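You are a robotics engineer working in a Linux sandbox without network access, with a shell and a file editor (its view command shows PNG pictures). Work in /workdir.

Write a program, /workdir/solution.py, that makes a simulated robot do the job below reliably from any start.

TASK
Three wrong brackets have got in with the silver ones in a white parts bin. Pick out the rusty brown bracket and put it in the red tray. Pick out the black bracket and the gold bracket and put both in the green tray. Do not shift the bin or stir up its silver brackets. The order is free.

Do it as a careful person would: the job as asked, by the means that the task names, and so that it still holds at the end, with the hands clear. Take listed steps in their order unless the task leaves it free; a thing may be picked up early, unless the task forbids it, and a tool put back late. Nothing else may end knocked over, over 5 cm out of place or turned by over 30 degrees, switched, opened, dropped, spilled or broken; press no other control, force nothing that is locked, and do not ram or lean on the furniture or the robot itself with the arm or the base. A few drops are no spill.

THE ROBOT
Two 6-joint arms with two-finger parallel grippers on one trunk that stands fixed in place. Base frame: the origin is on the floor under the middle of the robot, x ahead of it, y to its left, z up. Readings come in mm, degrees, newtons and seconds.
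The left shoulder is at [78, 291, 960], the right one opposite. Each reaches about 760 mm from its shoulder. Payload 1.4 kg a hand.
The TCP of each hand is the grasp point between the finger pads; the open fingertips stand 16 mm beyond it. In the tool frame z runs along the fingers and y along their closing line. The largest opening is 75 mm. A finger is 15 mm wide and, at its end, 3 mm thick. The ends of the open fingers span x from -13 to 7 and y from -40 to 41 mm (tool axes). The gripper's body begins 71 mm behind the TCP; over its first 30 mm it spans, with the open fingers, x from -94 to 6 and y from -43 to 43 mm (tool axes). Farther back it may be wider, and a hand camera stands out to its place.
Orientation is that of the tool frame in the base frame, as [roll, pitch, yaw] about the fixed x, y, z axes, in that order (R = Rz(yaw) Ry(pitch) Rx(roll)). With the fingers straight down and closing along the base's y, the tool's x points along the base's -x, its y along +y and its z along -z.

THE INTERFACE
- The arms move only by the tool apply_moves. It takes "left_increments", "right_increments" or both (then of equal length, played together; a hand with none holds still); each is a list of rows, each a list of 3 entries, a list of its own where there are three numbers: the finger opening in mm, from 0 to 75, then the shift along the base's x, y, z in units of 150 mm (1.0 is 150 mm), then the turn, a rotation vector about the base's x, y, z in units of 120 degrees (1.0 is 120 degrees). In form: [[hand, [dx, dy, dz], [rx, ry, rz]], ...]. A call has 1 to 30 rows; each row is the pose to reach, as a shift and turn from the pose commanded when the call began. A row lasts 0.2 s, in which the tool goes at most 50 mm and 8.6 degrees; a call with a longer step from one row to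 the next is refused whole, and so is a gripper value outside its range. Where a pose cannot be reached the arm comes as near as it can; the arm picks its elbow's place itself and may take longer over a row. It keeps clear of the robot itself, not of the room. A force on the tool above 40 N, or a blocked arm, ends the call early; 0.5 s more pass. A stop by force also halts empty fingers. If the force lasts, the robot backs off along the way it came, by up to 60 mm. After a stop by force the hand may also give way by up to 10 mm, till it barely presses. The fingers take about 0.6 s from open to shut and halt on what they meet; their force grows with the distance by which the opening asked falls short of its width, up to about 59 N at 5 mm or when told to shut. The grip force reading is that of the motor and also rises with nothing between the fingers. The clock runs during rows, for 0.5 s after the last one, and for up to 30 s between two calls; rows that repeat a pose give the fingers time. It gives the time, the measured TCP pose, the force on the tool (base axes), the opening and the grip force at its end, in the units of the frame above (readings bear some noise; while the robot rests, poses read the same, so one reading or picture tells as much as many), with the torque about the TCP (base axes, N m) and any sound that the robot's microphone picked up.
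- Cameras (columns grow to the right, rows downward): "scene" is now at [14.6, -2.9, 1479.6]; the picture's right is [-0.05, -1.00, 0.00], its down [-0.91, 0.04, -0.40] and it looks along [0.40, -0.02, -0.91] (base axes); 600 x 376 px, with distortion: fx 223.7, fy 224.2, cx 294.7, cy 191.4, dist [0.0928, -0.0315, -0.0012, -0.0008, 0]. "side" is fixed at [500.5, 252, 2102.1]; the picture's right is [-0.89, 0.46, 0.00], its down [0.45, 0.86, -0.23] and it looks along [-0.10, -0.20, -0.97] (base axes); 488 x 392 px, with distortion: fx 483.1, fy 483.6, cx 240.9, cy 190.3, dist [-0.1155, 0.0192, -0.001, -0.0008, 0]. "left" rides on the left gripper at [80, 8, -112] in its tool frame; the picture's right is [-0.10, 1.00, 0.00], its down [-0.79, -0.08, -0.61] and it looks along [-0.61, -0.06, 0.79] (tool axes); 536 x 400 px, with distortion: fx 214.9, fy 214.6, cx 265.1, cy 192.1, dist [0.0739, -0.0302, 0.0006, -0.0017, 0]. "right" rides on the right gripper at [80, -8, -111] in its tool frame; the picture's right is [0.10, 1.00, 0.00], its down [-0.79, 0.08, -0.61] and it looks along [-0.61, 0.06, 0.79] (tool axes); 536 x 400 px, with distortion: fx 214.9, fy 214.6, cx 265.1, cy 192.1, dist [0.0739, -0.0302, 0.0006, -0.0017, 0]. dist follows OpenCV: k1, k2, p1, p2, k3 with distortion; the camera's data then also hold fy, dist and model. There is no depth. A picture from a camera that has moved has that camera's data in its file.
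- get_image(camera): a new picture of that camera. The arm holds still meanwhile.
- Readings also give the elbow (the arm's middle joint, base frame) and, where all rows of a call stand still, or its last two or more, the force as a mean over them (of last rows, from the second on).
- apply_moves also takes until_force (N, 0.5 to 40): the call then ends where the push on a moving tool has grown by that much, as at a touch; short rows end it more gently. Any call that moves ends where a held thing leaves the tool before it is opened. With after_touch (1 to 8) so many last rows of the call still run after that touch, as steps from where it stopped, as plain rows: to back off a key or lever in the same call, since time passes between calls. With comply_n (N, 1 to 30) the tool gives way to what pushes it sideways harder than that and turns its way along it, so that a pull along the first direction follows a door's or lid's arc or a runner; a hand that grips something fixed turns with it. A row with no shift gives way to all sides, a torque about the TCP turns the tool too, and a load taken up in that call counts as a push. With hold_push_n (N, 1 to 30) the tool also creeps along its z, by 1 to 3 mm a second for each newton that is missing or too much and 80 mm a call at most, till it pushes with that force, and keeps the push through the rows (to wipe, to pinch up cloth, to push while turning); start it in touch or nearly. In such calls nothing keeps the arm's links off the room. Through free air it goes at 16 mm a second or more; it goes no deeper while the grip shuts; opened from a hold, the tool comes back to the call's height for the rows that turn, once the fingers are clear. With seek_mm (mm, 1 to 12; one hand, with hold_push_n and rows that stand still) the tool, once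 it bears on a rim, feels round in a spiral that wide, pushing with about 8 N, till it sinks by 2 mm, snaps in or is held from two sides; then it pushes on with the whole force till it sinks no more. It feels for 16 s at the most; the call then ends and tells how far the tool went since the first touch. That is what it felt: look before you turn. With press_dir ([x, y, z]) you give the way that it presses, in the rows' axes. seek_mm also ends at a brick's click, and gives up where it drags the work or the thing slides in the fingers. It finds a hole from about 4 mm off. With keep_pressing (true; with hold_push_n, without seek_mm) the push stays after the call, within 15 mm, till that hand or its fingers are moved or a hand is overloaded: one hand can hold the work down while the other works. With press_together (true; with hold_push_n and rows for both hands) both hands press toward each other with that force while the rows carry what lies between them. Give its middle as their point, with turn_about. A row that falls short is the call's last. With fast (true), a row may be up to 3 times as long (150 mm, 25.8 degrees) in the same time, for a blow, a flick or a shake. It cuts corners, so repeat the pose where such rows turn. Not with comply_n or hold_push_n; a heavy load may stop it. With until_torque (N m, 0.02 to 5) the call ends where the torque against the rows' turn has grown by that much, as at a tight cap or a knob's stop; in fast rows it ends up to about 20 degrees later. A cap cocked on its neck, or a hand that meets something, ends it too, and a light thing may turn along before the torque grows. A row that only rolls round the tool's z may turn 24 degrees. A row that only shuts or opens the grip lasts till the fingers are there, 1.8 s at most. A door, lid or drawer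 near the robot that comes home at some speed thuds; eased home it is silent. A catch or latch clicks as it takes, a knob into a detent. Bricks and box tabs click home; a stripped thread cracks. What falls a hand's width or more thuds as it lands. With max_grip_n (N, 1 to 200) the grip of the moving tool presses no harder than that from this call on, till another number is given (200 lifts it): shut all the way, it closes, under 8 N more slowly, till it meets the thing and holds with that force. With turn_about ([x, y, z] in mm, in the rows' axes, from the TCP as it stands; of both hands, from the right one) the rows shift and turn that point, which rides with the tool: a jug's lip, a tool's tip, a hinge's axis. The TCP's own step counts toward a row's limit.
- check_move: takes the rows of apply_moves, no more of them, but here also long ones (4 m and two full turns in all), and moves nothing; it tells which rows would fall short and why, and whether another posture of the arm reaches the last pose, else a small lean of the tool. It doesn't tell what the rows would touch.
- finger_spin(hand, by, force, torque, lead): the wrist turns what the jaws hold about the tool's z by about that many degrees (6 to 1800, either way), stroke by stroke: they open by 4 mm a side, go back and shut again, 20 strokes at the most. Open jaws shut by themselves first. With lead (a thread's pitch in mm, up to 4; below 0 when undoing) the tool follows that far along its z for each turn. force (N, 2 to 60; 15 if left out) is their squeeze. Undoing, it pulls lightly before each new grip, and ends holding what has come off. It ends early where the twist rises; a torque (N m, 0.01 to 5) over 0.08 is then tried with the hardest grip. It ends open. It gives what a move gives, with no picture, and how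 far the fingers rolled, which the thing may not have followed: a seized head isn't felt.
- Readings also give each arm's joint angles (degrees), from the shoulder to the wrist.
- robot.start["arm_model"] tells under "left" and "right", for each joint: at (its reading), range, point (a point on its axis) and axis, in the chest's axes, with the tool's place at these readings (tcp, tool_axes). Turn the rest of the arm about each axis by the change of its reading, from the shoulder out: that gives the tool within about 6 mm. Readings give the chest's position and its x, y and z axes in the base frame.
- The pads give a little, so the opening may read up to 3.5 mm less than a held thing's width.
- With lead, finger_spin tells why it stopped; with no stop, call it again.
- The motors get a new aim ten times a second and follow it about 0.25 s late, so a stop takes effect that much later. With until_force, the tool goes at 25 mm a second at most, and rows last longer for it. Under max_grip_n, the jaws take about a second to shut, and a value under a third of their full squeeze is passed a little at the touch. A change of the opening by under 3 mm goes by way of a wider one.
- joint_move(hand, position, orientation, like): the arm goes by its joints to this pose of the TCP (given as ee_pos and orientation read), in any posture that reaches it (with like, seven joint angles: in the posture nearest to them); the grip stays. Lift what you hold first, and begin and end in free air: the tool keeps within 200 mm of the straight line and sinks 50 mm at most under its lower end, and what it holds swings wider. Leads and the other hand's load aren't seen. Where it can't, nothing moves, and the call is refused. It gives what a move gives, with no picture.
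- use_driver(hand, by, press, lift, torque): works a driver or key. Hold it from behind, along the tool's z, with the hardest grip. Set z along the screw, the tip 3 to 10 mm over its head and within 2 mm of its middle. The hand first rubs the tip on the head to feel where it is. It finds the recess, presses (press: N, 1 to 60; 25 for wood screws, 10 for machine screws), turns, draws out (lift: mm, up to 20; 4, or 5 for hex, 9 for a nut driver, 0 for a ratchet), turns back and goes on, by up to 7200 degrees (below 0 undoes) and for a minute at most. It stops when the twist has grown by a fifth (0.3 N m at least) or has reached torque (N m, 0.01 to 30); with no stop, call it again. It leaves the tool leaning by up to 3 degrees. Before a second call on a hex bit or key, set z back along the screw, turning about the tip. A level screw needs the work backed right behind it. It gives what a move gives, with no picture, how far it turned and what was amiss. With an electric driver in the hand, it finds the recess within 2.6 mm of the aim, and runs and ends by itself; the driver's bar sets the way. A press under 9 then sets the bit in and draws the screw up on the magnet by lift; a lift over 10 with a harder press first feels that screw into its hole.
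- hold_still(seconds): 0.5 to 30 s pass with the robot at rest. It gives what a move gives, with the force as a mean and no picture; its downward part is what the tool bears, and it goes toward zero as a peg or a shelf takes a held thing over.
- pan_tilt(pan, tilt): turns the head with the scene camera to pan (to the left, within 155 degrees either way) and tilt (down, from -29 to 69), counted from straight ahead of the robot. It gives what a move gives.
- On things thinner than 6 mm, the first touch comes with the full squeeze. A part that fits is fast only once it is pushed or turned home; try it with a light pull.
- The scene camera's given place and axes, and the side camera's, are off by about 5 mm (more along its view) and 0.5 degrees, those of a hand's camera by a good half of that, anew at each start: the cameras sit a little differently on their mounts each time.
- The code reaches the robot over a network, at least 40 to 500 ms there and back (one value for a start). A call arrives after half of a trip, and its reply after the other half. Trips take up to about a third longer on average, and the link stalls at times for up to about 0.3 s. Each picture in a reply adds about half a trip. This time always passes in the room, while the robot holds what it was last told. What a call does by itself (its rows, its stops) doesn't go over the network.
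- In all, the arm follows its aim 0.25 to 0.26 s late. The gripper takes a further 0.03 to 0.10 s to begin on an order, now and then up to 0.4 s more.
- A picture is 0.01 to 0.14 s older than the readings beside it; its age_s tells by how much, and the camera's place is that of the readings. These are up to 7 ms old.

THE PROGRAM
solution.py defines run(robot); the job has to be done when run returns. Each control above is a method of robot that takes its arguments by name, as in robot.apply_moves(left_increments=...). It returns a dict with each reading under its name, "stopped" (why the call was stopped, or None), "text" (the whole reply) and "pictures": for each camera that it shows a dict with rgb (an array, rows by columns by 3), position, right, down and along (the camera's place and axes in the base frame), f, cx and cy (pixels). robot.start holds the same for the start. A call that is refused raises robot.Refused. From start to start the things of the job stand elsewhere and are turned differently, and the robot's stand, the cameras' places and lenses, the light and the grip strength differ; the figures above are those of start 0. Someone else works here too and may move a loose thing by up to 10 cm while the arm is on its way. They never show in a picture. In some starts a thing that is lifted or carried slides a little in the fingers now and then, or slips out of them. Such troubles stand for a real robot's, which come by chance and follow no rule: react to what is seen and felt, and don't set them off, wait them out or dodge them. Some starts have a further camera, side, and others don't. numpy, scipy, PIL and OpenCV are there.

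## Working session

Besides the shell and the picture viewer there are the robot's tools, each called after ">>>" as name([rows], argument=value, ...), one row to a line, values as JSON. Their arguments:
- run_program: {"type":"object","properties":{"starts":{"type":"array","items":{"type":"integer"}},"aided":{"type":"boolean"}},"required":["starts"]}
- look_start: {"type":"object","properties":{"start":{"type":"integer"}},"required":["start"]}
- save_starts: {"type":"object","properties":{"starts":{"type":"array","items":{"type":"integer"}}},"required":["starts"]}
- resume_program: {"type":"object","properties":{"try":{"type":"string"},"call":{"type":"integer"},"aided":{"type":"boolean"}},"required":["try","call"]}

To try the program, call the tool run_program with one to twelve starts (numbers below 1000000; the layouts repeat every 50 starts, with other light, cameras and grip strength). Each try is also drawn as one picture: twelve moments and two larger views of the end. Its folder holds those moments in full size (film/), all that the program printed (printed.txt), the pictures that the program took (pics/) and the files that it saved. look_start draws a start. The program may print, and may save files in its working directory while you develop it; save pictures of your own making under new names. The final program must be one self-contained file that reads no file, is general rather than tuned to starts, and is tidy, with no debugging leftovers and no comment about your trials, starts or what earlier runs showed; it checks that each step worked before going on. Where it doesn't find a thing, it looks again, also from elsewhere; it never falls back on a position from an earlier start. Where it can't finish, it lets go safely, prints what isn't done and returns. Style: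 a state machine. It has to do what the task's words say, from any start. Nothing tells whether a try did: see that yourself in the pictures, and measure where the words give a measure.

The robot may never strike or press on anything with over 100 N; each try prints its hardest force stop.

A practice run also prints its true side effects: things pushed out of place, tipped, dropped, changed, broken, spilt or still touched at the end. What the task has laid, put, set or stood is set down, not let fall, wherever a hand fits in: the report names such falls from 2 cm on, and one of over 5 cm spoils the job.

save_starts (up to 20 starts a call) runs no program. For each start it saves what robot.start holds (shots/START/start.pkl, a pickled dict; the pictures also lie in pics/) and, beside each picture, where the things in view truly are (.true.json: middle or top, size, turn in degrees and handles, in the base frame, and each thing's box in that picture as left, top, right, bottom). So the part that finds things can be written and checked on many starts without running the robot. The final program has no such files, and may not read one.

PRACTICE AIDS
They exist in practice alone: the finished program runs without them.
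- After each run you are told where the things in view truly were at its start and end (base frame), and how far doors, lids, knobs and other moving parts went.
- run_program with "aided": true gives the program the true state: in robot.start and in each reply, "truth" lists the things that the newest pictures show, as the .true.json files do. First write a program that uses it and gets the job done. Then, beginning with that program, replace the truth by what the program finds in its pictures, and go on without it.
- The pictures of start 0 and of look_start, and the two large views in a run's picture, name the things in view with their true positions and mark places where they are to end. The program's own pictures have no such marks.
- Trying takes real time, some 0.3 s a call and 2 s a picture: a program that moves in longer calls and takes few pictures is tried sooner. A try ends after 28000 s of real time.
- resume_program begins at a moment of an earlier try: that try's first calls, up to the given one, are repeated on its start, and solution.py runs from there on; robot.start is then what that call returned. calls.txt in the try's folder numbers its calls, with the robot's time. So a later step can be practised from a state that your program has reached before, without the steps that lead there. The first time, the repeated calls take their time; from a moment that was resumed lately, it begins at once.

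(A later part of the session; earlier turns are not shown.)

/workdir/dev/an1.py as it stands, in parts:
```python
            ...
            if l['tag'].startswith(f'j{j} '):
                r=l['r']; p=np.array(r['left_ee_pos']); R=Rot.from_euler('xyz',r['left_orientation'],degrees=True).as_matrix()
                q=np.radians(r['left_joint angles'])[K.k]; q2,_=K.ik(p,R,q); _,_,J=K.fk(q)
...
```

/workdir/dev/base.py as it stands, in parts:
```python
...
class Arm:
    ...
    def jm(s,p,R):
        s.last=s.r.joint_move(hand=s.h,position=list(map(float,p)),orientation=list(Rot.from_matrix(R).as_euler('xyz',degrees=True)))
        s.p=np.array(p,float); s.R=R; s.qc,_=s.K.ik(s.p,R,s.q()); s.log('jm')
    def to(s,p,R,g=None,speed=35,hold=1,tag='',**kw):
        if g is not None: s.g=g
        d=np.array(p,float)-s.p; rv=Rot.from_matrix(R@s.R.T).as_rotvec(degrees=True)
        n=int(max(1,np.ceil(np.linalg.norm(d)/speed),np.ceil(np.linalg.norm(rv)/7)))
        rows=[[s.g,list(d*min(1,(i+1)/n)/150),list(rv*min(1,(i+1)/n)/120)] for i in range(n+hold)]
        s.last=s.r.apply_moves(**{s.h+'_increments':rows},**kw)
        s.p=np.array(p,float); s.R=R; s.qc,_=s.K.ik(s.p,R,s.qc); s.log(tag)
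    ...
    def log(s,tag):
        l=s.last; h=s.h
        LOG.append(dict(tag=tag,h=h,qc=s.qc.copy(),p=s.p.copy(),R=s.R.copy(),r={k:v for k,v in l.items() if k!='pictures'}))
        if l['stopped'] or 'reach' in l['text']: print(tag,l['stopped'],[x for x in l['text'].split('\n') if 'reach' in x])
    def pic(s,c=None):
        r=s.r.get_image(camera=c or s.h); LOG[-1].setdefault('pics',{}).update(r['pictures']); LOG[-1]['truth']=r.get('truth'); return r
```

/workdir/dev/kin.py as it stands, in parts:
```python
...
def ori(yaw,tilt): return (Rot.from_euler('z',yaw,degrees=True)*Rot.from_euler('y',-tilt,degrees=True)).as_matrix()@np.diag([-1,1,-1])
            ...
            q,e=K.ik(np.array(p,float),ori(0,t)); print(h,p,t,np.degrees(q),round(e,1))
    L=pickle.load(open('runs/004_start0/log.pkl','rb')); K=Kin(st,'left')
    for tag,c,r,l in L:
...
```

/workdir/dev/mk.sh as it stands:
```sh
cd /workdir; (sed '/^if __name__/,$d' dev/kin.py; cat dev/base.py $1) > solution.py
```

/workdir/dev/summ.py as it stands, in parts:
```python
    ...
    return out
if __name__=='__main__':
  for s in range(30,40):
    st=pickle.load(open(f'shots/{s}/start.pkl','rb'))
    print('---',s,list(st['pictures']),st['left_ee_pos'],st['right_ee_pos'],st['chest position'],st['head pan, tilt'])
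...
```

View /workdir/dev/m.png

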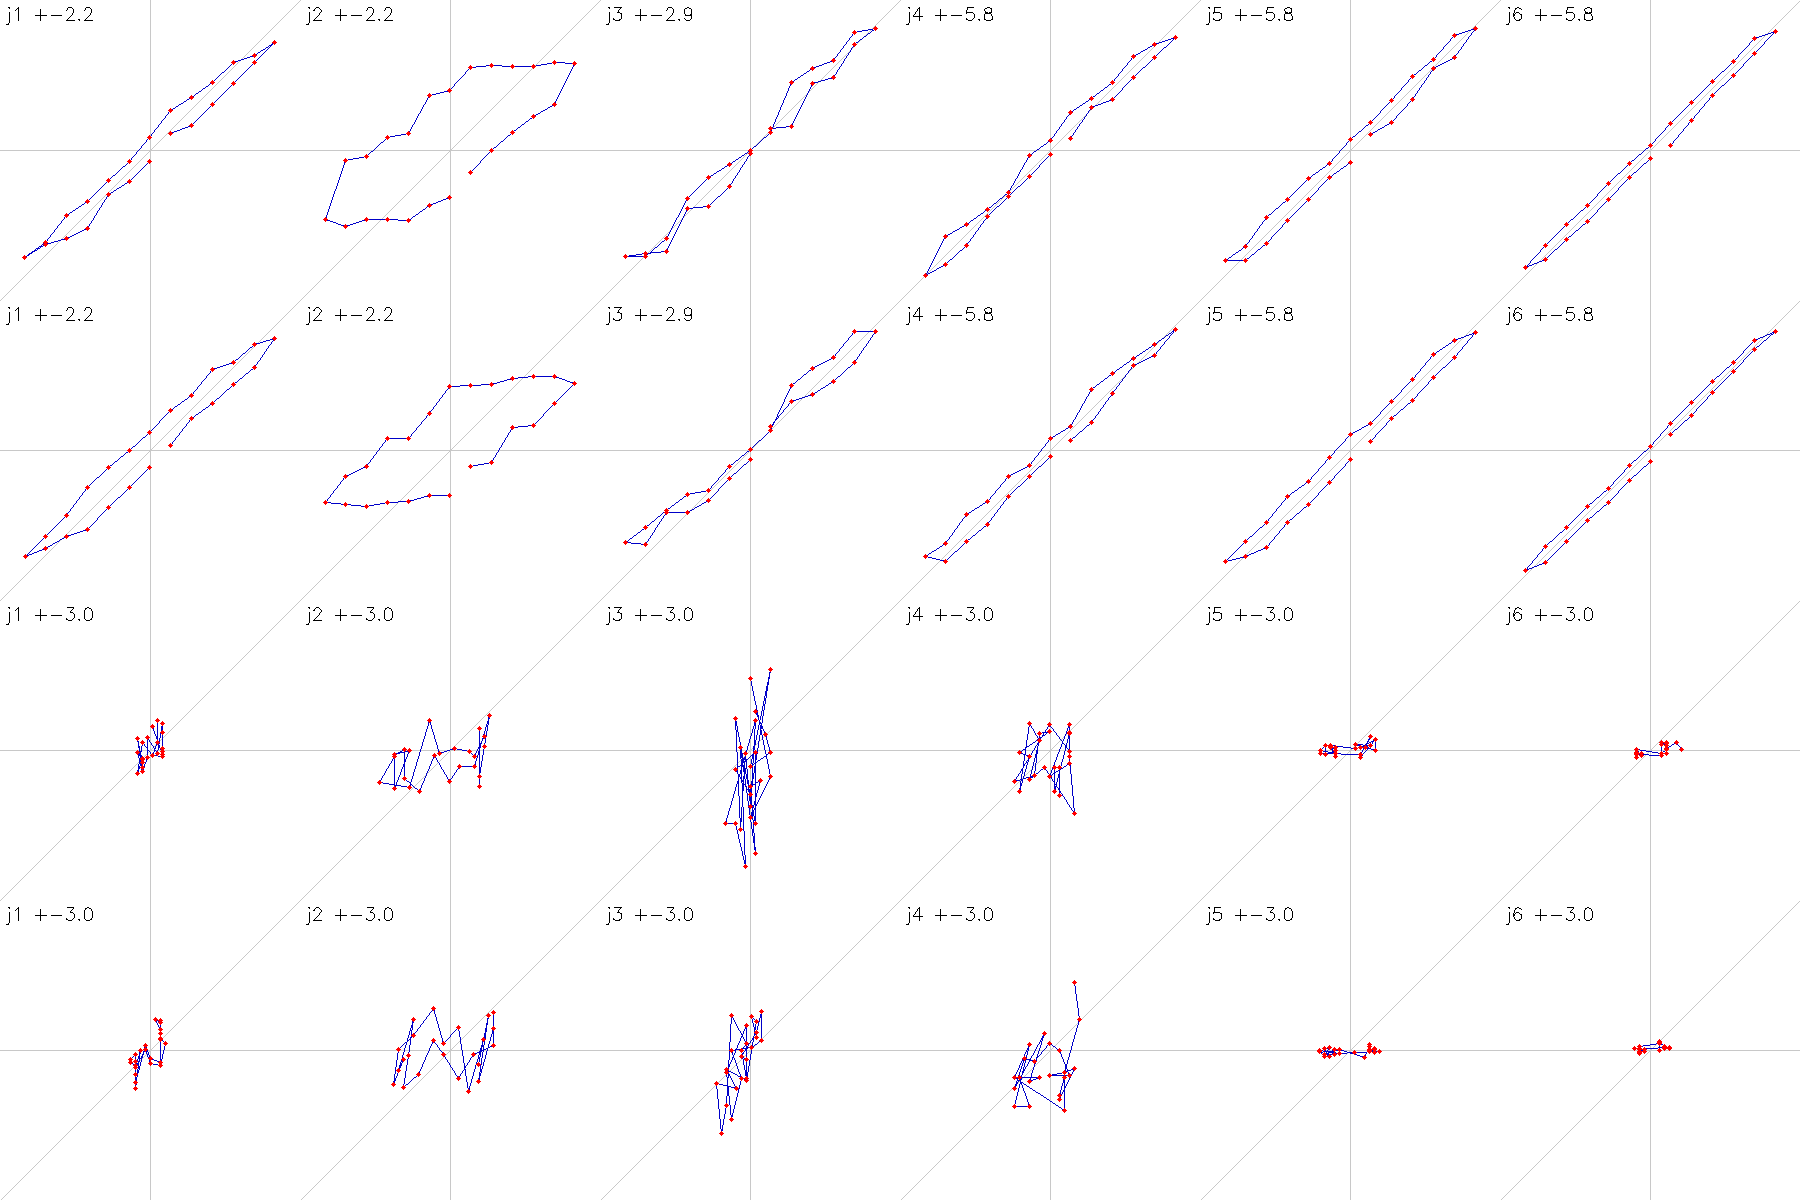

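```bash
cd /workdir; cat > dev/vis.py <<'E'
import numpy as np, cv2
from scipy.spatial.transform import Rotation as Rot
class Cam:
    def __init__(s,pic):
        s.rgb=pic['rgb']; s.K=np.array([[pic['f'],0,pic['cx']],[0,pic.get('fy',pic['f']),pic['cy']],[0,0,1.]]); s.D=np.array(pic.get('dist',np.zeros(5)),float)
        s.R=Rot.from_matrix(np.array([pic['right'],pic['down'],pic['along']]).T).as_matrix(); s.t=np.array(pic['position'],float)
    def proj(s,P,R=None,t=None):
        R=s.R if R is None else R; t=s.t if t is None else t
        c=(np.asarray(P,float)-t)@R; x=c[...,0]/c[...,2]; y=c[...,1]/c[...,2]; r=x*x+y*y; k1,k2,p1,p2,k3=s.D
        g=1+r*(k1+r*(k2+r*k3))
        return np.stack([s.K[0,0]*(x*g+2*p1*x*y+p2*(r+2*x*x))+s.K[0,2], s.K[1,1]*(y*g+p1*(r+2*y*y)+2*p2*x*y)+s.K[1,2]],-1)
    def ray(s,uv):
        n=cv2.undistortPoints(np.asarray(uv,float).reshape(-1,1,2),s.K,s.D).reshape(-1,2)
        return np.c_[n,np.ones(len(n))]@s.R.T
    def onz(s,uv,z):
        d=s.ray(uv); return s.t+d*((z-s.t[2])/d[:,2])[:,None]
def boxlines(c,hx,hy,z):
    P=np.array([[-hx,-hy,z],[hx,-hy,z],[hx,hy,z],[-hx,hy,z]],float)+[c[0],c[1],0]
    return [(P[i],P[(i+1)%4]) for i in range(4)]
def draw(cam,lines,box,sc=4,col=(0,0,255),im=None):
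    x0,y0,x1,y1=box
    if im is None: im=cv2.resize((255*(cam.rgb[y0:y1,x0:x1,::-1]/255.)**.7).astype(np.uint8),None,fx=sc,fy=sc,interpolation=cv2.INTER_CUBIC)
    for a,b in lines:
        for p in (cam.proj(np.linspace(a,b,12))-[x0,y0]+.5)*sc-.5: cv2.circle(im,(int(round(p[0])),int(round(p[1]))),1,col,-1)
    return im
E
python3 - <<'E'
import sys,pickle; sys.path.insert(0,'dev')
from vis import *
out=[]
for s in (0,4):
    st,LOG=pickle.load(open(f'runs/005_start{s}/log.pkl','rb'))
    c=Cam([l for l in LOG if l['tag']=='home'][0]['pics']['left'])
    b=(450,20)
    out.append(draw(c,boxlines(b,60,63.5,846)+boxlines(b,60,63.5,780)[3:],(160,20,400,240)))
cv2.imwrite('dev/m.png',np.hstack(out))
E
```

```text
(no output)
```

View /workdir/dev/m.png

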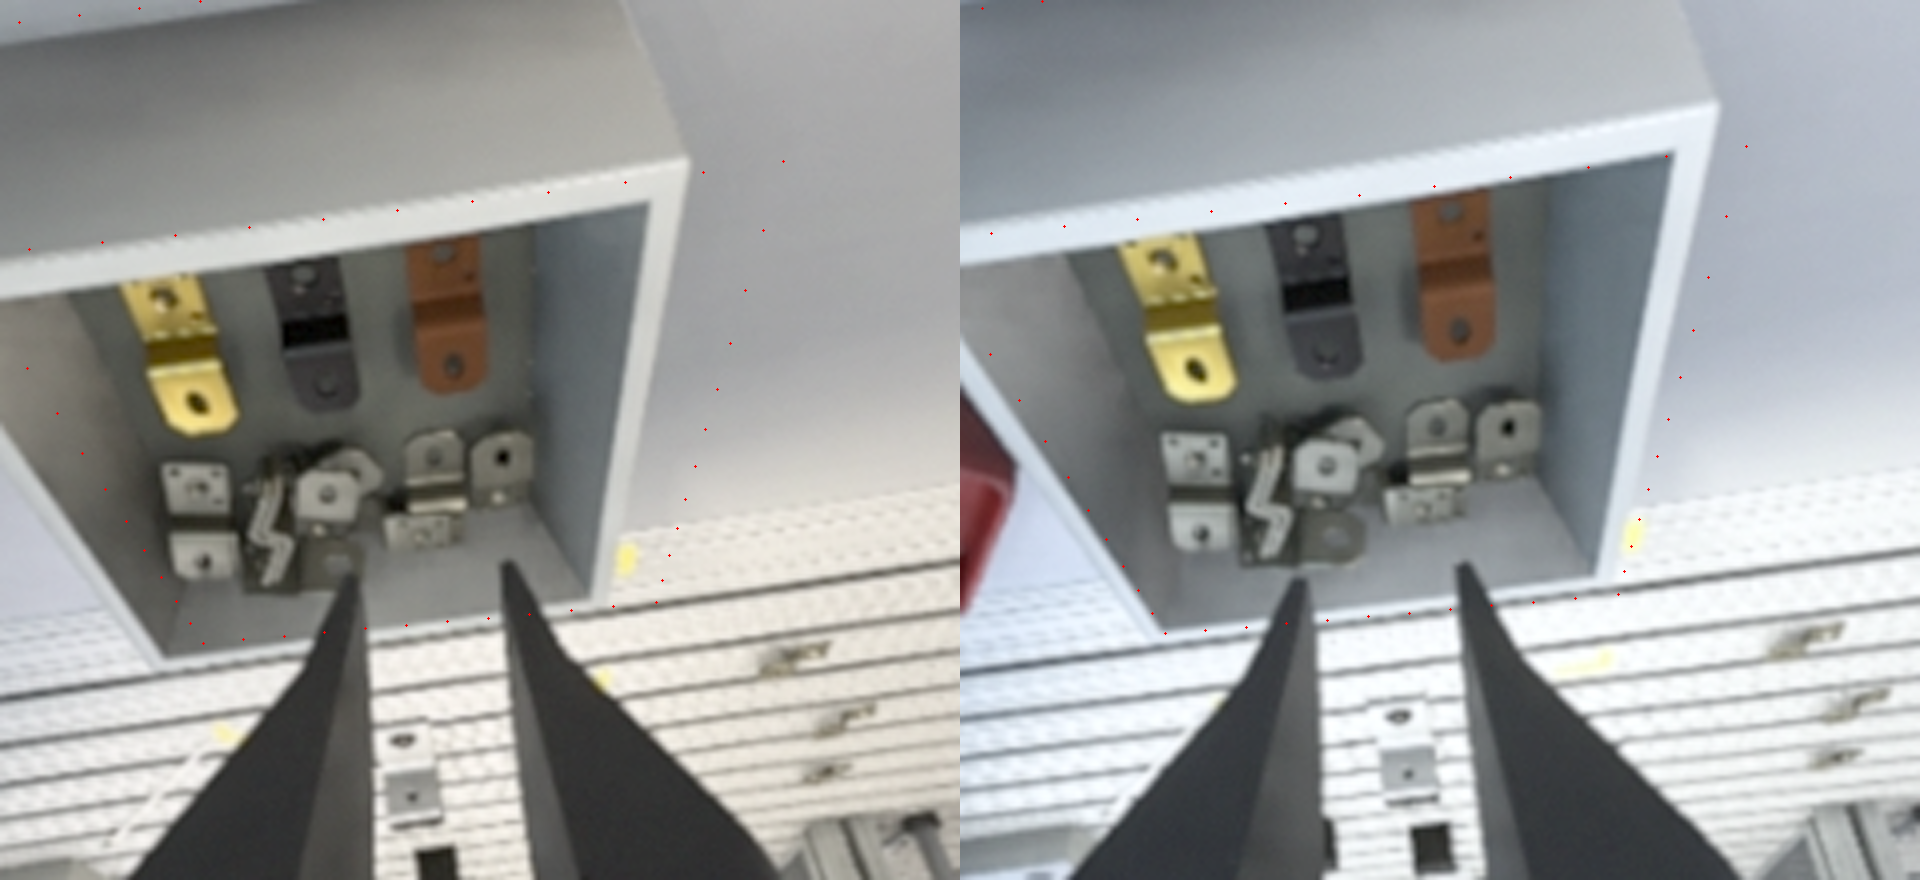

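```bash
cd /workdir; python3 - <<'E'
import sys,pickle; sys.path.insert(0,'dev')
from vis import *
np.set_printoptions(suppress=True,precision=2,linewidth=150)
# mount in tool frame over all starts
M={'left':[],'right':[]}
for s in range(40):
    st=pickle.load(open(f'shots/{s}/start.pkl','rb'))
    for h in M:
        c=Cam(st['pictures'][h]); R=Rot.from_euler('xyz',st[h+'_orientation'],degrees=True).as_matrix(); p=np.array(st[h+'_ee_pos'])
        M[h].append(np.r_[R.T@(c.t-p),Rot.from_matrix(R.T@c.R).as_rotvec(degrees=True),st[h+'_grip_width'],c.K[0,0],c.K[0,2],c.K[1,2],c.D[0]])
for h in M: print(h,np.mean(M[h],0),np.std(M[h],0))
L=pickle.load(open('runs/004_start0/log.pkl','rb'))
ims=[]
for i in (2,3,4):
    tag,cn,r,l=L[i]; c=Cam(r['pictures']['left']); R=Rot.from_euler('xyz',l['left_orientation'],degrees=True).as_matrix(); p=np.array(l['left_ee_pos'])
    t=R.T@(c.t-p); Rc=R.T@c.R
    # virtual cam: u = tool y
    a=np.array([-.61,0,.79]);a/=np.linalg.norm(a); u=np.array([0,1.,0]); v=np.cross(a,u)
    U,V=np.meshgrid(np.arange(-700,700)/860,np.arange(-200,400)/860)
    P=t+a+U[...,None]*u+V[...,None]*v
    uv=c.proj(P,Rc,t).astype(np.float32)
    im=cv2.remap(c.rgb[:,:,::-1],uv[...,0],uv[...,1],cv2.INTER_CUBIC); ims.append(im); print(t,l['left_grip_width'])
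cv2.imwrite('dev/m.png',(255*(np.vstack(ims)/255.)**.6).astype(np.uint8))
def edges(im,row):
    g=im[row-1:row+2].astype(float).mean((0,2)); d=np.convolve(g,[1,1,1,0,-1,-1,-1],'same')
    dark=g<75; e=np.nonzero(dark[1:]!=dark[:-1])[0]
    return [int(x-8+np.argmax(np.abs(d[x-8:x+9])))-700 for x in e if 100<x<1300]
for row in range(80,460,25): print(row-200,edges(ims[0],row),edges(ims[1],row),edges(ims[2],row))
E
```

```text
left [  80.04    7.85 -111.61  -28.43  -31.37   91.76   74.96  214.9   265.1   192.1     0.07] [0.43 0.38 0.15 0.08 0.06 0.06 0.15 0.   0.   0.   0.  ]
right [  80.07   -7.89 -110.75  -30.57  -27.71   81.09   74.99  214.9   265.1   192.1     0.07] [0.45 0.5  0.27 0.08 0.06 0.05 0.13 0.   0.   0.   0.  ]
[  79.87    7.24 -111.44] 74.7
[  80.15    7.39 -111.63] 23.7
[  80.01    7.35 -111.63] 0.0
-120 [-343, -253, -252, -222, -216, -198, -180, -165, -149, -133, -117, -117, -95, -72, -56, -19, -1, 9, 27, 60, 184, 203] [-332, -188, -168, -151, -123, -105, -81, -55, -33, -10, -8, 0, 37, 104] [-321, -177, -158, -139, -118, -104, -84, -25, -7, 22, 51, 128]
-95 [-336, -210, -190, -168, -119, 58, 180, 220] [-325, -263, -233, -196, -175, 102] [-315, -251, -200, -182, -150, -16, 10, 125]
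-70 [-330, -244, -220, -193, -176, -94, -55, -55, -42, 77, 177, 238] [-318, -264, -239, -231, -211, -182, -165, -79, -27, 3, 3, 100] [-308, -253, -231, -221, -199, -171, -153, 122]
-45 [-335, -204, -187, 15, 23, 75, 178, 257] [-311, -193, -176, -79, -34, -22, 34, 98] [-302, -181, -181, -1, 79, 120]
-20 [-360, -108, 53, 73, 179, 279, 459, 492] [-304, -101, 34, 101, 484, 517] [-295, -202, -190, -190, -178, -128, -93, 11, 81, 117, 510, 542]
5 [-393, -247, -232, -162, 72, 72, 180, 308] [-297, -102, 34, 123] [-287, -228, -113, 29]
30 [-423, -249, 181, 337] [-232, -103, 35, 145] [-134, 47]
55 [-455, -251, 183, 367] [-256, -104, 36, 166] [-154, 65]
80 [-489, -254, 186, 394] [-281, -106, 38, 188] [-176, 84]
105 [-518, -256, 187, 465, 517, 560, 589, 601] [-304, -107, 39, 208, 384, 484, 517, 521, 541] [-198, 101, 343, 508, 541]
130 [-258, 190, 452, 592, 592] [-570, -330, -109, 40, 233] [-218, 120]
155 [-580, -260, 191, 477] [-354, -111, 42, 252] [-239, 138]
180 [-262, -252, -196, 194, 500] [-421, -420, -402, -401, -401, -401, -376, -112, 43, 270] [-462, -448, -421, -385, -384, 153]
205 [-265, 196, 516] [-400, -115, 44, 281] [-278, -40, -31, 163]
230 [-266, -187, -171, 197, 531] [-410, -112, 45, 290] [-284, -41, -29, 168]
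255 [-271, 199, 544] [-421, -118, 47, 299] [-293, -40, -30, 174]
```

View /workdir/dev/m.png

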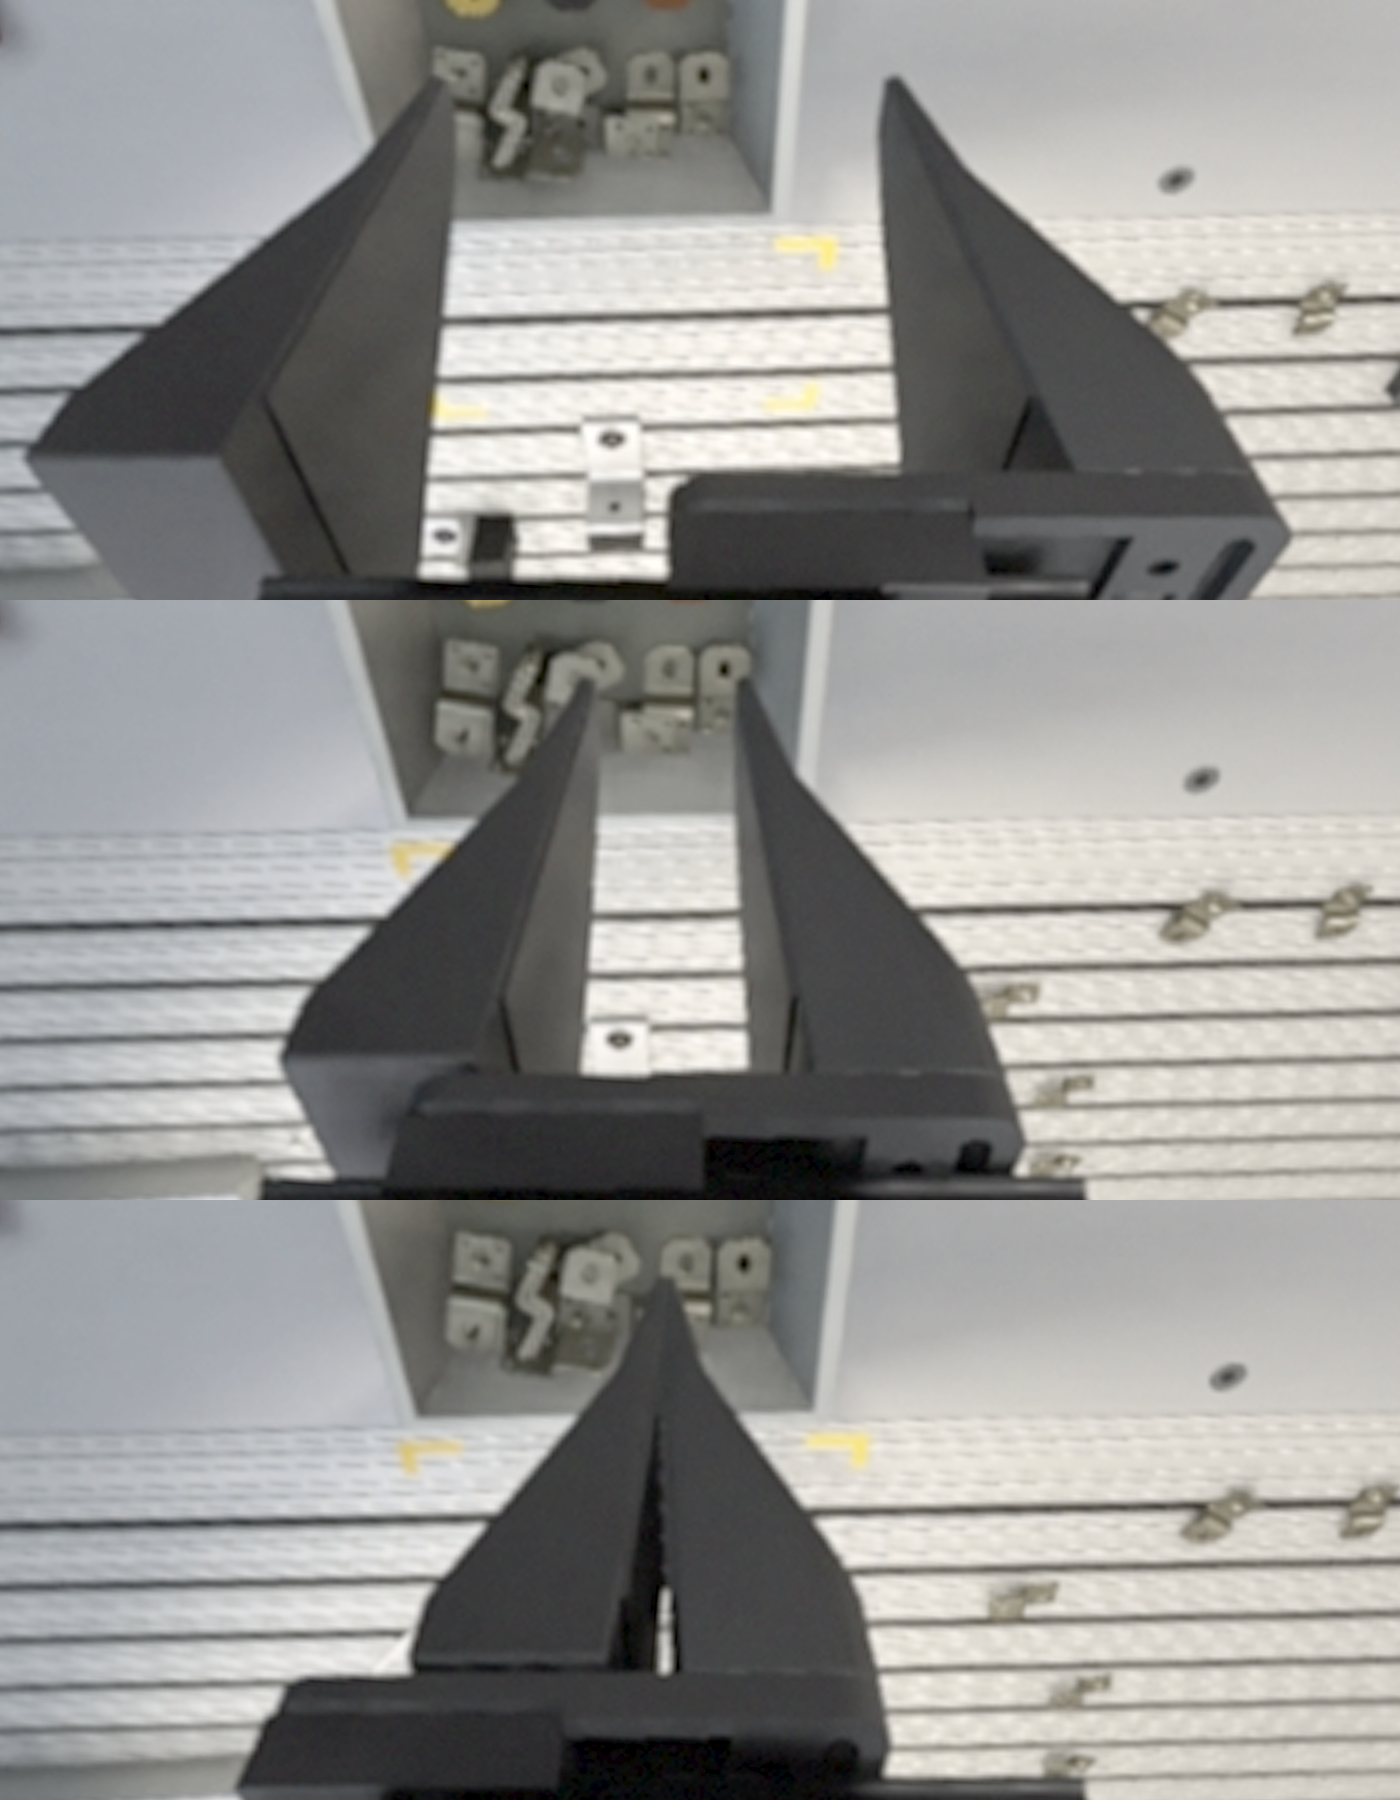

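```bash
cd /workdir; cat > dev/fit0.py <<'E'
import sys,pickle; sys.path.insert(0,'dev')
from vis import *
from scipy.optimize import least_squares
np.set_printoptions(suppress=True,precision=2,linewidth=170)
def samp(img,uv): return cv2.remap(img,uv[...,0].astype(np.float32),uv[...,1].astype(np.float32),cv2.INTER_CUBIC,borderMode=cv2.BORDER_REPLICATE)
def model(g,b):
    w,wy,fx,fy,hx,hy=g
    L=[];pol=[];grp=[]
    for k,(a,c,z,p) in enumerate([(hx-w,hy-wy,846,-1),(hx,hy,846,1),(fx,fy,820,-1),(hx,hy,780,0)]):
        for i,l in enumerate(boxlines(b,a,c,z)):
            if k==3 and i!=3: continue
            if k==2 and i==3: continue
            L.append(l);pol.append(p);grp.append(k*4+i)
    for sy in(-1,1): L.append((np.array([b[0]-hx,b[1]+sy*hy,780]),np.array([b[0]-hx,b[1]+sy*hy,846])));pol.append(0);grp.append(16+(sy>0))
    u=np.linspace(.08,.92,20)
    P=np.concatenate([a+(c-a)*u[:,None] for a,c in L]); T=np.repeat([(c-a)/np.linalg.norm(c-a) for a,c in L],20,0)
    return P,T,np.repeat(pol,20),np.repeat(grp,20),L
def apply(c,x,piv):
    r=Rot.from_rotvec(x[3:],degrees=True).as_matrix(); return r@c.R, piv+r@(c.t-piv)+x[:3]
def measure(c,G,R,t,P,T,pol,rad):
    uv=c.proj(P,R,t); d=c.proj(P+T*.5,R,t)-uv; d/=np.linalg.norm(d,axis=1)[:,None]; n=np.c_[d[:,1],-d[:,0]]
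    s=np.arange(-rad-.5,rad+.51,.25)
    pr=sum(samp(G,uv[:,None]+n[:,None]*s[None,:,None]+d[:,None]*k) for k in(-1.5,-.5,.5,1.5))/4
    gr=pr[:,4:]-pr[:,:-4]; gr=np.where(pol[:,None]==0,np.abs(gr),gr*pol[:,None]); s=s[2:-2]
    i=np.argmax(gr,1); st=gr[np.arange(len(i)),i]
    ok=(i>0)&(i<len(s)-1)&(st>3)&(uv>3).all(1)&(uv<[532,396]).all(1)&(pr.min(1)>62)
    ii=np.clip(i,1,len(s)-2); a,b_,e=[gr[np.arange(len(i)),ii+k] for k in(-1,0,1)]
    off=s[ii]+.25*.5*(a-e)/np.minimum(a-2*b_+e,-1e-6)
    return uv+n*off[:,None],n,ok,st
def fit(c,piv,g,b,x=None):
    G=c.rgb.astype(np.float32).mean(2); P,T,pol,grp,L=model(g,b)
    if x is None:
        Gs=cv2.GaussianBlur(G,(0,0),1.5); gx=cv2.Sobel(Gs,-1,1,0)/8; gy=cv2.Sobel(Gs,-1,0,1)/8
        m=grp<4; best=(-1e9,)
        rng=np.random.default_rng(0); X=rng.normal(size=(6000,6))*[7,7,7,2.5,2.5,2.5]
        for it in range(4):
            sc=[]
            for xx in X:
                R,t=apply(c,xx,piv); uv=c.proj(P[m],R,t); d=c.proj(P[m]+T[m],R,t)-uv; d/=np.linalg.norm(d,axis=1)[:,None]
                e=-(samp(gx,uv[None])[0]*d[:,1]-samp(gy,uv[None])[0]*d[:,0]); sc.append(np.clip(e,-3,8).mean())
            top=X[np.argsort(sc)[-20:]]; X=np.r_[top,np.repeat(top,40,0)+rng.normal(size=(800,6))*np.array([2,2,2,.8,.8,.8])/(it+1)]
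        x=top[-1]
    for rad in(4,3,2,1.5):
        q,n,ok,st=measure(c,G,*apply(c,x,piv),P,T,pol,rad)
        f=lambda x:np.r_[(((c.proj(P,*apply(c,x,piv))-q)*n).sum(1)*np.where((grp>=8)&(grp<12),.05,1))[ok]/.3,x/[10,10,10,4,4,4]]
        x=least_squares(f,x,loss='cauchy').x
    res=((c.proj(P,*apply(c,x,piv))-q)*n).sum(1)
    return x,(q,n,ok,res,grp)
if __name__=='__main__':
  g=[5,5,41,45,60,63.5]; out=[]; D=[]
  for s in (0,4):
    st,LOG=pickle.load(open(f'runs/005_start{s}/log.pkl','rb')); x=None
    for l in LOG:
        if 'pics' not in l: continue
        c=Cam(l['pics']['left']); piv=np.array(l['r']['left_ee_pos'])
        x,m=fit(c,piv,g,(450,20),x); q,n,ok,res,grp=m; D.append((c,piv,x,m))
        print(s,l['tag'].ljust(7),x,ok.sum(),np.array([np.median(res[ok&(grp==k)]) if (ok&(grp==k)).sum()>3 else 9 for k in np.unique(grp)]).round(1) if l['tag']=='home' else '')
        if l['tag']=='home':
            c2=Cam(l['pics']['left']); c2.R,c2.t=apply(c,x,piv); out.append(draw(c2,model(g,(450,20))[4],(110,0,350,220)))
  cv2.imwrite('dev/m.png',np.hstack(out))
E
python3 dev/fit0.py
```

```text
0 home    [ 2.28  8.75 -0.96  3.99  1.71  0.29] 180 [ 0.2 -0.1 -0.1 -1.  -0.6  0.1  0.1  0.5  9.   0.5  9.   0.1 -0.   0.1]
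0 j0 6    [ 3.15  9.21 -1.21  3.92  1.65  0.41] 179 
0 j0 0    [ 1.19  6.83 -1.62  3.91  1.76  0.06] 189 
0 j0 -6   [-0.1   6.85 -1.47  3.63  1.41 -0.04] 165 
0 j0 0    [ 2.98  8.78 -1.82  3.94  1.88  0.33] 183 
0 j1 6    [ 2.44  8.44 -0.78  3.93  1.72  0.31] 144 
0 j1 0    [ 1.82  9.57 -2.    3.68  1.29  0.19] 183 
0 j1 -6   [ 2.35  8.32 -2.18  3.89  1.77  0.28] 169 
0 j1 0    [ 2.28  8.48 -1.44  3.91  1.7   0.29] 166 
0 j2 6    [ 2.23  8.08 -0.34  3.88  1.77  0.25] 144 
0 j2 0    [ 2.2   7.88 -1.23  4.06  1.79  0.25] 175 
0 j2 -6   [ 1.89  8.49 -2.57  3.75  1.58  0.23] 157 
0 j2 0    [ 2.3   8.23 -1.58  4.01  1.84  0.28] 166 
0 j3 6    [2.17 8.34 0.11 3.77 1.7  0.16] 163 
0 j3 0    [ 2.02  8.29 -1.56  3.91  1.73  0.2 ] 193 
0 j3 -6   [ 1.78  8.12 -3.51  3.85  1.72  0.23] 157 
0 j3 0    [ 1.65  7.93 -1.6   3.8   1.66  0.16] 183 
0 j4 6    [ 1.84  7.86 -1.3   3.8   1.72  0.2 ] 176 
0 j4 0    [ 2.19  8.21 -1.41  3.94  1.82  0.29] 176 
0 j4 -6   [ 2.71  8.27 -1.74  4.07  1.85  0.29] 182 
0 j4 0    [ 1.75  7.72 -1.56  3.91  1.71  0.12] 191 
0 j5 6    [ 1.78  7.61 -1.94  3.95  1.7   0.12] 172 
0 j5 0    [ 1.99  7.78 -1.72  3.9   1.81  0.21] 182 
0 j5 -6   [ 1.87  7.75 -1.59  3.94  1.79  0.22] 186 
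0 j5 0    [ 1.62  7.58 -1.62  3.97  1.82  0.15] 188 
4 home    [ 5.32  2.89 -2.93  1.79  0.05 -1.5 ] 184 [-0.  -0.1 -0.1 -0.2  0.   0.1  0.   1.4  9.   0.7  9.   0.  -0.  -0.6]
4 j0 6    [ 5.59  2.77 -3.31  1.96 -0.07 -1.51] 187 
4 j0 0    [ 4.32  0.43 -3.02  2.07  0.38 -1.8 ] 193 
4 j0 -6   [ 3.92  0.77 -2.81  1.73  0.09 -1.78] 151 
4 j0 0    [ 6.15  2.76 -2.54  1.97  0.51 -1.37] 181 
4 j1 6    [ 5.39  2.79 -3.05  1.85  0.06 -1.52] 158 
4 j1 0    [ 4.97  2.58 -3.55  1.88  0.07 -1.55] 179 
4 j1 -6   [ 5.33  2.45 -3.48  1.88  0.09 -1.49] 178 
4 j1 0    [ 6.25  2.51 -2.66  1.94  0.53 -1.47] 176 
4 j2 6    [ 5.96  2.45 -2.69  2.09  0.48 -1.46] 153 
4 j2 0    [ 5.29  2.65 -2.99  1.82  0.04 -1.53] 167 
4 j2 -6   [ 5.19  2.3  -3.23  1.91 -0.01 -1.57] 152 
4 j2 0    [ 5.07  2.38 -3.18  1.82  0.02 -1.58] 177 
4 j3 6    [ 5.57  2.07 -2.57  2.01  0.6  -1.45] 180 
4 j3 0    [ 4.81  2.13 -3.21  1.81 -0.01 -1.63] 197 
4 j3 -6   [ 4.73  1.94 -3.25  1.98  0.09 -1.59] 140 
4 j3 0    [ 4.66  1.97 -3.15  1.88 -0.   -1.59] 164 
4 j4 6    [ 5.74  1.94 -2.14  2.03  0.67 -1.33] 144 
4 j4 0    [ 5.12  2.56 -3.04  1.87 -0.02 -1.51] 191 
4 j4 -6   [ 5.26  2.04 -3.91  1.92 -0.17 -1.57] 200 
4 j4 0    [ 5.26  1.2  -2.76  2.04  0.43 -1.58] 184 
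4 j5 6    [ 4.49  2.36 -3.26  1.85  0.02 -1.7 ] 197 
4 j5 0    [ 4.63  1.61 -3.28  1.86 -0.02 -1.59] 187 
4 j5 -6   [ 4.8   1.62 -2.95  1.88  0.03 -1.57] 166 
4 j5 0    [ 4.7   1.97 -3.29  1.86  0.02 -1.74] 173 
```

View /workdir/dev/m.png

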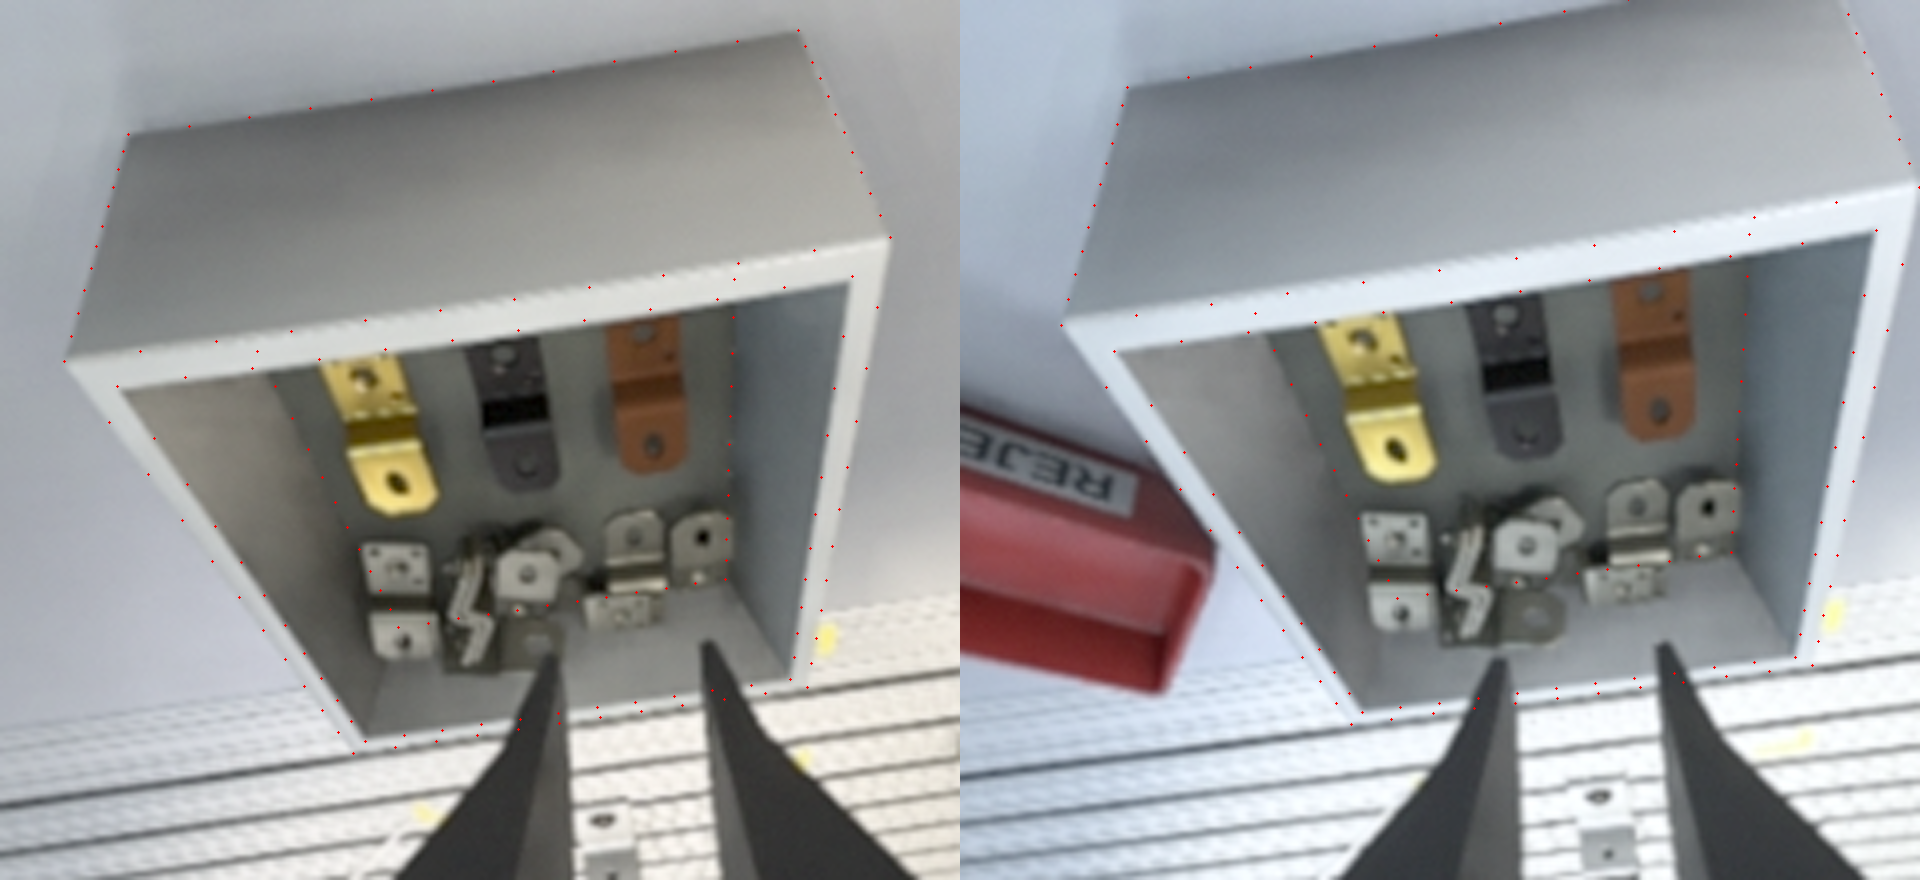

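```bash
cd /workdir; cat > dev/exp2.py <<'E'
def run(robot):
    rng=np.random.default_rng(int(robot.start['left_ee_pos'][0]*10))
    L=Arm(robot,'left'); Rr=Arm(robot,'right')
    Rr.jm([250,-420,1000],ori(0,15))
    for A,sg in ((L,1),(Rr,-1)):
        c=np.array([450,sg*20,895.])
        A.jm(c+[-20,0,40],ori(0,30))
        for i in range(22):
            sp=[3,6,12,30][i%4]
            p=c+rng.uniform(-8,8,3)*[1,1,.3]
            A.to(p+[0,0,35],ori(0,30),24,tag='up')
            A.to(p+[0,0,14]+rng.normal(size=3)*2,ori(0,30),24,speed=sp,tag=f'a{sp}')
            A.to(p+rng.normal(size=3)*1,ori(0,30),24,speed=sp,tag=f'b{sp}')
            A.to(A.p+[0,0,-3]+rng.normal(size=3)*1,ori(0,30),24,speed=sp,tag=f'c{sp}')
        A.jm([250,sg*420,1000],ori(0,15))
    pickle.dump((robot.start,LOG),open('log.pkl','wb'))
E
sh dev/mk.sh dev/exp2.py
```

```text
(no output)
```

>>> run_program(starts=[6,9,11], aided=true)

```text
start 6: the program ran to its end; ended at 229 s after 181 calls; force stops 0; side effects: none; picture: runs/006_start6/film.png
truly, at the start (base frame, mm): black bracket middle [426.0, 20.0, 824.0], turned 0.0 degrees; pass tray middle [470.0, 308.0, 794.0], turned 102.0 degrees; yellow zinc bracket middle [426.0, -7.0, 824.0], turned 0.0 degrees; rusty bracket middle [426.0, 47.0, 824.0], turned 0.0 degrees; reject tray middle [437.0, -139.0, 794.0], turned -73.0 degrees; steel bracket middle [474.0, -19.0, 826.0], turned -13.0 degrees; steel bracket middle [472.0, 1.0, 829.0], turned 153.0 degrees; steel bracket middle [473.0, -2.0, 829.0], turned 153.0 degrees; steel bracket middle [467.0, 12.0, 824.0], turned 117.0 degrees; white parts bin middle [450.0, 20.0, 813.0], turned -90.0 degrees; steel bracket middle [475.0, 12.0, 827.0],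 turned 165.0 degrees; steel bracket middle [474.0, 57.0, 824.0], turned -179.0 degrees; steel bracket middle [492.0, 3.0, 831.0], turned 85.0 degrees; steel bracket middle [478.0, 41.0, 824.0], turned 177.0 degrees; steel bracket middle [485.0, 26.0, 826.0], turned -93.0 degrees; steel bracket middle [621.0, 274.0, 784.0], turned -26.0 degrees
truly, at the end (base frame, mm): black bracket middle [426.0, 20.0, 824.0], turned 0.0 degrees; pass tray middle [470.0, 308.0, 794.0], turned 102.0 degrees; yellow zinc bracket middle [426.0, -7.0, 824.0], turned 0.0 degrees; rusty bracket middle [426.0, 47.0, 824.0], turned 0.0 degrees; reject tray middle [437.0, -139.0, 794.0], turned -73.0 degrees; steel bracket middle [621.0, 340.0, 783.0], turned 8.0 degrees; pocket tray middle [632.0, 480.0, 784.0], turned -90.0 degrees

start 9: the program ran to its end; ended at 236 s after 181 calls; force stops 0; side effects: none; picture: runs/006_start9/film.png
truly, at the start (base frame, mm): black bracket middle [426.0, 70.0, 824.0], turned 0.0 degrees; pass tray middle [474.0, 277.0, 794.0], turned -167.0 degrees; yellow zinc bracket middle [426.0, 43.0, 824.0], turned 0.0 degrees; rusty bracket middle [426.0, 97.0, 824.0], turned 0.0 degrees; reject tray middle [517.0, -186.0, 794.0], turned 112.0 degrees; steel bracket middle [474.0, 107.0, 824.0], turned -179.0 degrees; steel bracket middle [478.0, 91.0, 824.0], turned 177.0 degrees; white parts bin middle [450.0, 70.0, 813.0], turned -90.0 degrees; steel bracket middle [467.0, 62.0, 824.0], turned 117.0 degrees; steel bracket middle [475.0, 62.0, 827.0], turned 165.0 degrees; steel bracket middle [473.0, 48.0, 829.0], turned 153.0 degrees; steel bracket middle [485.0, 76.0, 826.0], turned -93.0 degrees; steel bracket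 middle [474.0, 31.0, 826.0], turned -13.0 degrees; steel bracket middle [492.0, 53.0, 831.0], turned 85.0 degrees; steel bracket middle [621.0, 324.0, 784.0], turned -26.0 degrees; steel bracket middle [675.0, 250.0, 784.0], turned -85.0 degrees
truly, at the end (base frame, mm): black bracket middle [426.0, 70.0, 824.0], turned 0.0 degrees; pass tray middle [474.0, 277.0, 794.0], turned -167.0 degrees; yellow zinc bracket middle [426.0, 43.0, 824.0], turned 0.0 degrees; rusty bracket middle [426.0, 97.0, 824.0], turned 0.0 degrees; reject tray middle [517.0, -186.0, 794.0], turned 112.0 degrees; steel bracket middle [474.0, 107.0, 824.0], turned -179.0 degrees; steel bracket middle [621.0, 390.0, 783.0], turned 8.0 degrees; steel bracket middle [478.0, 91.0, 824.0], turned 177.0 degrees; steel bracket middle [621.0, 324.0, 784.0], turned -26.0 degrees; white parts bin middle [450.0, 70.0, 813.0], turned -90.0 degrees; steel bracket middle [485.0, 76.0, 826.0], turned -93.0 degrees; steel bracket middle [467.0, 62.0, 824.0], turned 117.0 degrees; steel bracket middle [475.0, 62.0, 827.0], turned 165.0 degrees; pocket tray middle [632.0, 530.0, 784.0], turned -90.0 degrees

start 11: the program ran to its end; ended at 278 s after 181 calls; force stops 0; side effects: none; picture: runs/006_start11/film.png
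truly, at the start (base frame, mm): black bracket middle [426.0, 20.0, 824.0], turned 0.0 degrees; pass tray middle [473.0, 290.0, 794.0], turned 110.0 degrees; yellow zinc bracket middle [426.0, -7.0, 824.0], turned 0.0 degrees; rusty bracket middle [426.0, 47.0, 824.0], turned 0.0 degrees; reject tray middle [495.0, -135.0, 794.0], turned -76.0 degrees; steel bracket middle [474.0, 57.0, 824.0], turned -179.0 degrees; steel bracket middle [478.0, 41.0, 824.0], turned 177.0 degrees; steel bracket middle [474.0, -19.0, 826.0], turned -13.0 degrees; steel bracket middle [473.0, -2.0, 829.0], turned 153.0 degrees; steel bracket middle [472.0, 1.0, 829.0], turned 153.0 degrees; white parts bin middle [450.0, 20.0, 813.0], turned -90.0 degrees; steel bracket middle [475.0, 12.0, 827.0], turned 165.0 degrees; steel bracket middle [485.0, 26.0, 826.0], turned -93.0 degrees; steel bracket middle [492.0, 3.0, 831.0], turned 85.0 degrees; steel bracket middle [621.0, 274.0, 784.0], turned -26.0 degrees; steel bracket middle [621.0, 340.0, 783.0], turned 8.0 degrees
truly, at the end (base frame, mm): black bracket middle [426.0, 20.0, 824.0], turned 0.0 degrees; pass tray middle [473.0, 290.0, 794.0], turned 110.0 degrees; yellow zinc bracket middle [426.0, -7.0, 824.0], turned 0.0 degrees; rusty bracket middle [426.0, 47.0, 824.0], turned 0.0 degrees; reject tray middle [495.0, -135.0, 794.0], turned -76.0 degrees; steel bracket middle [621.0, 340.0, 783.0], turned 8.0 degrees; pocket tray middle [632.0, 480.0, 784.0], turned -90.0 degrees
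```

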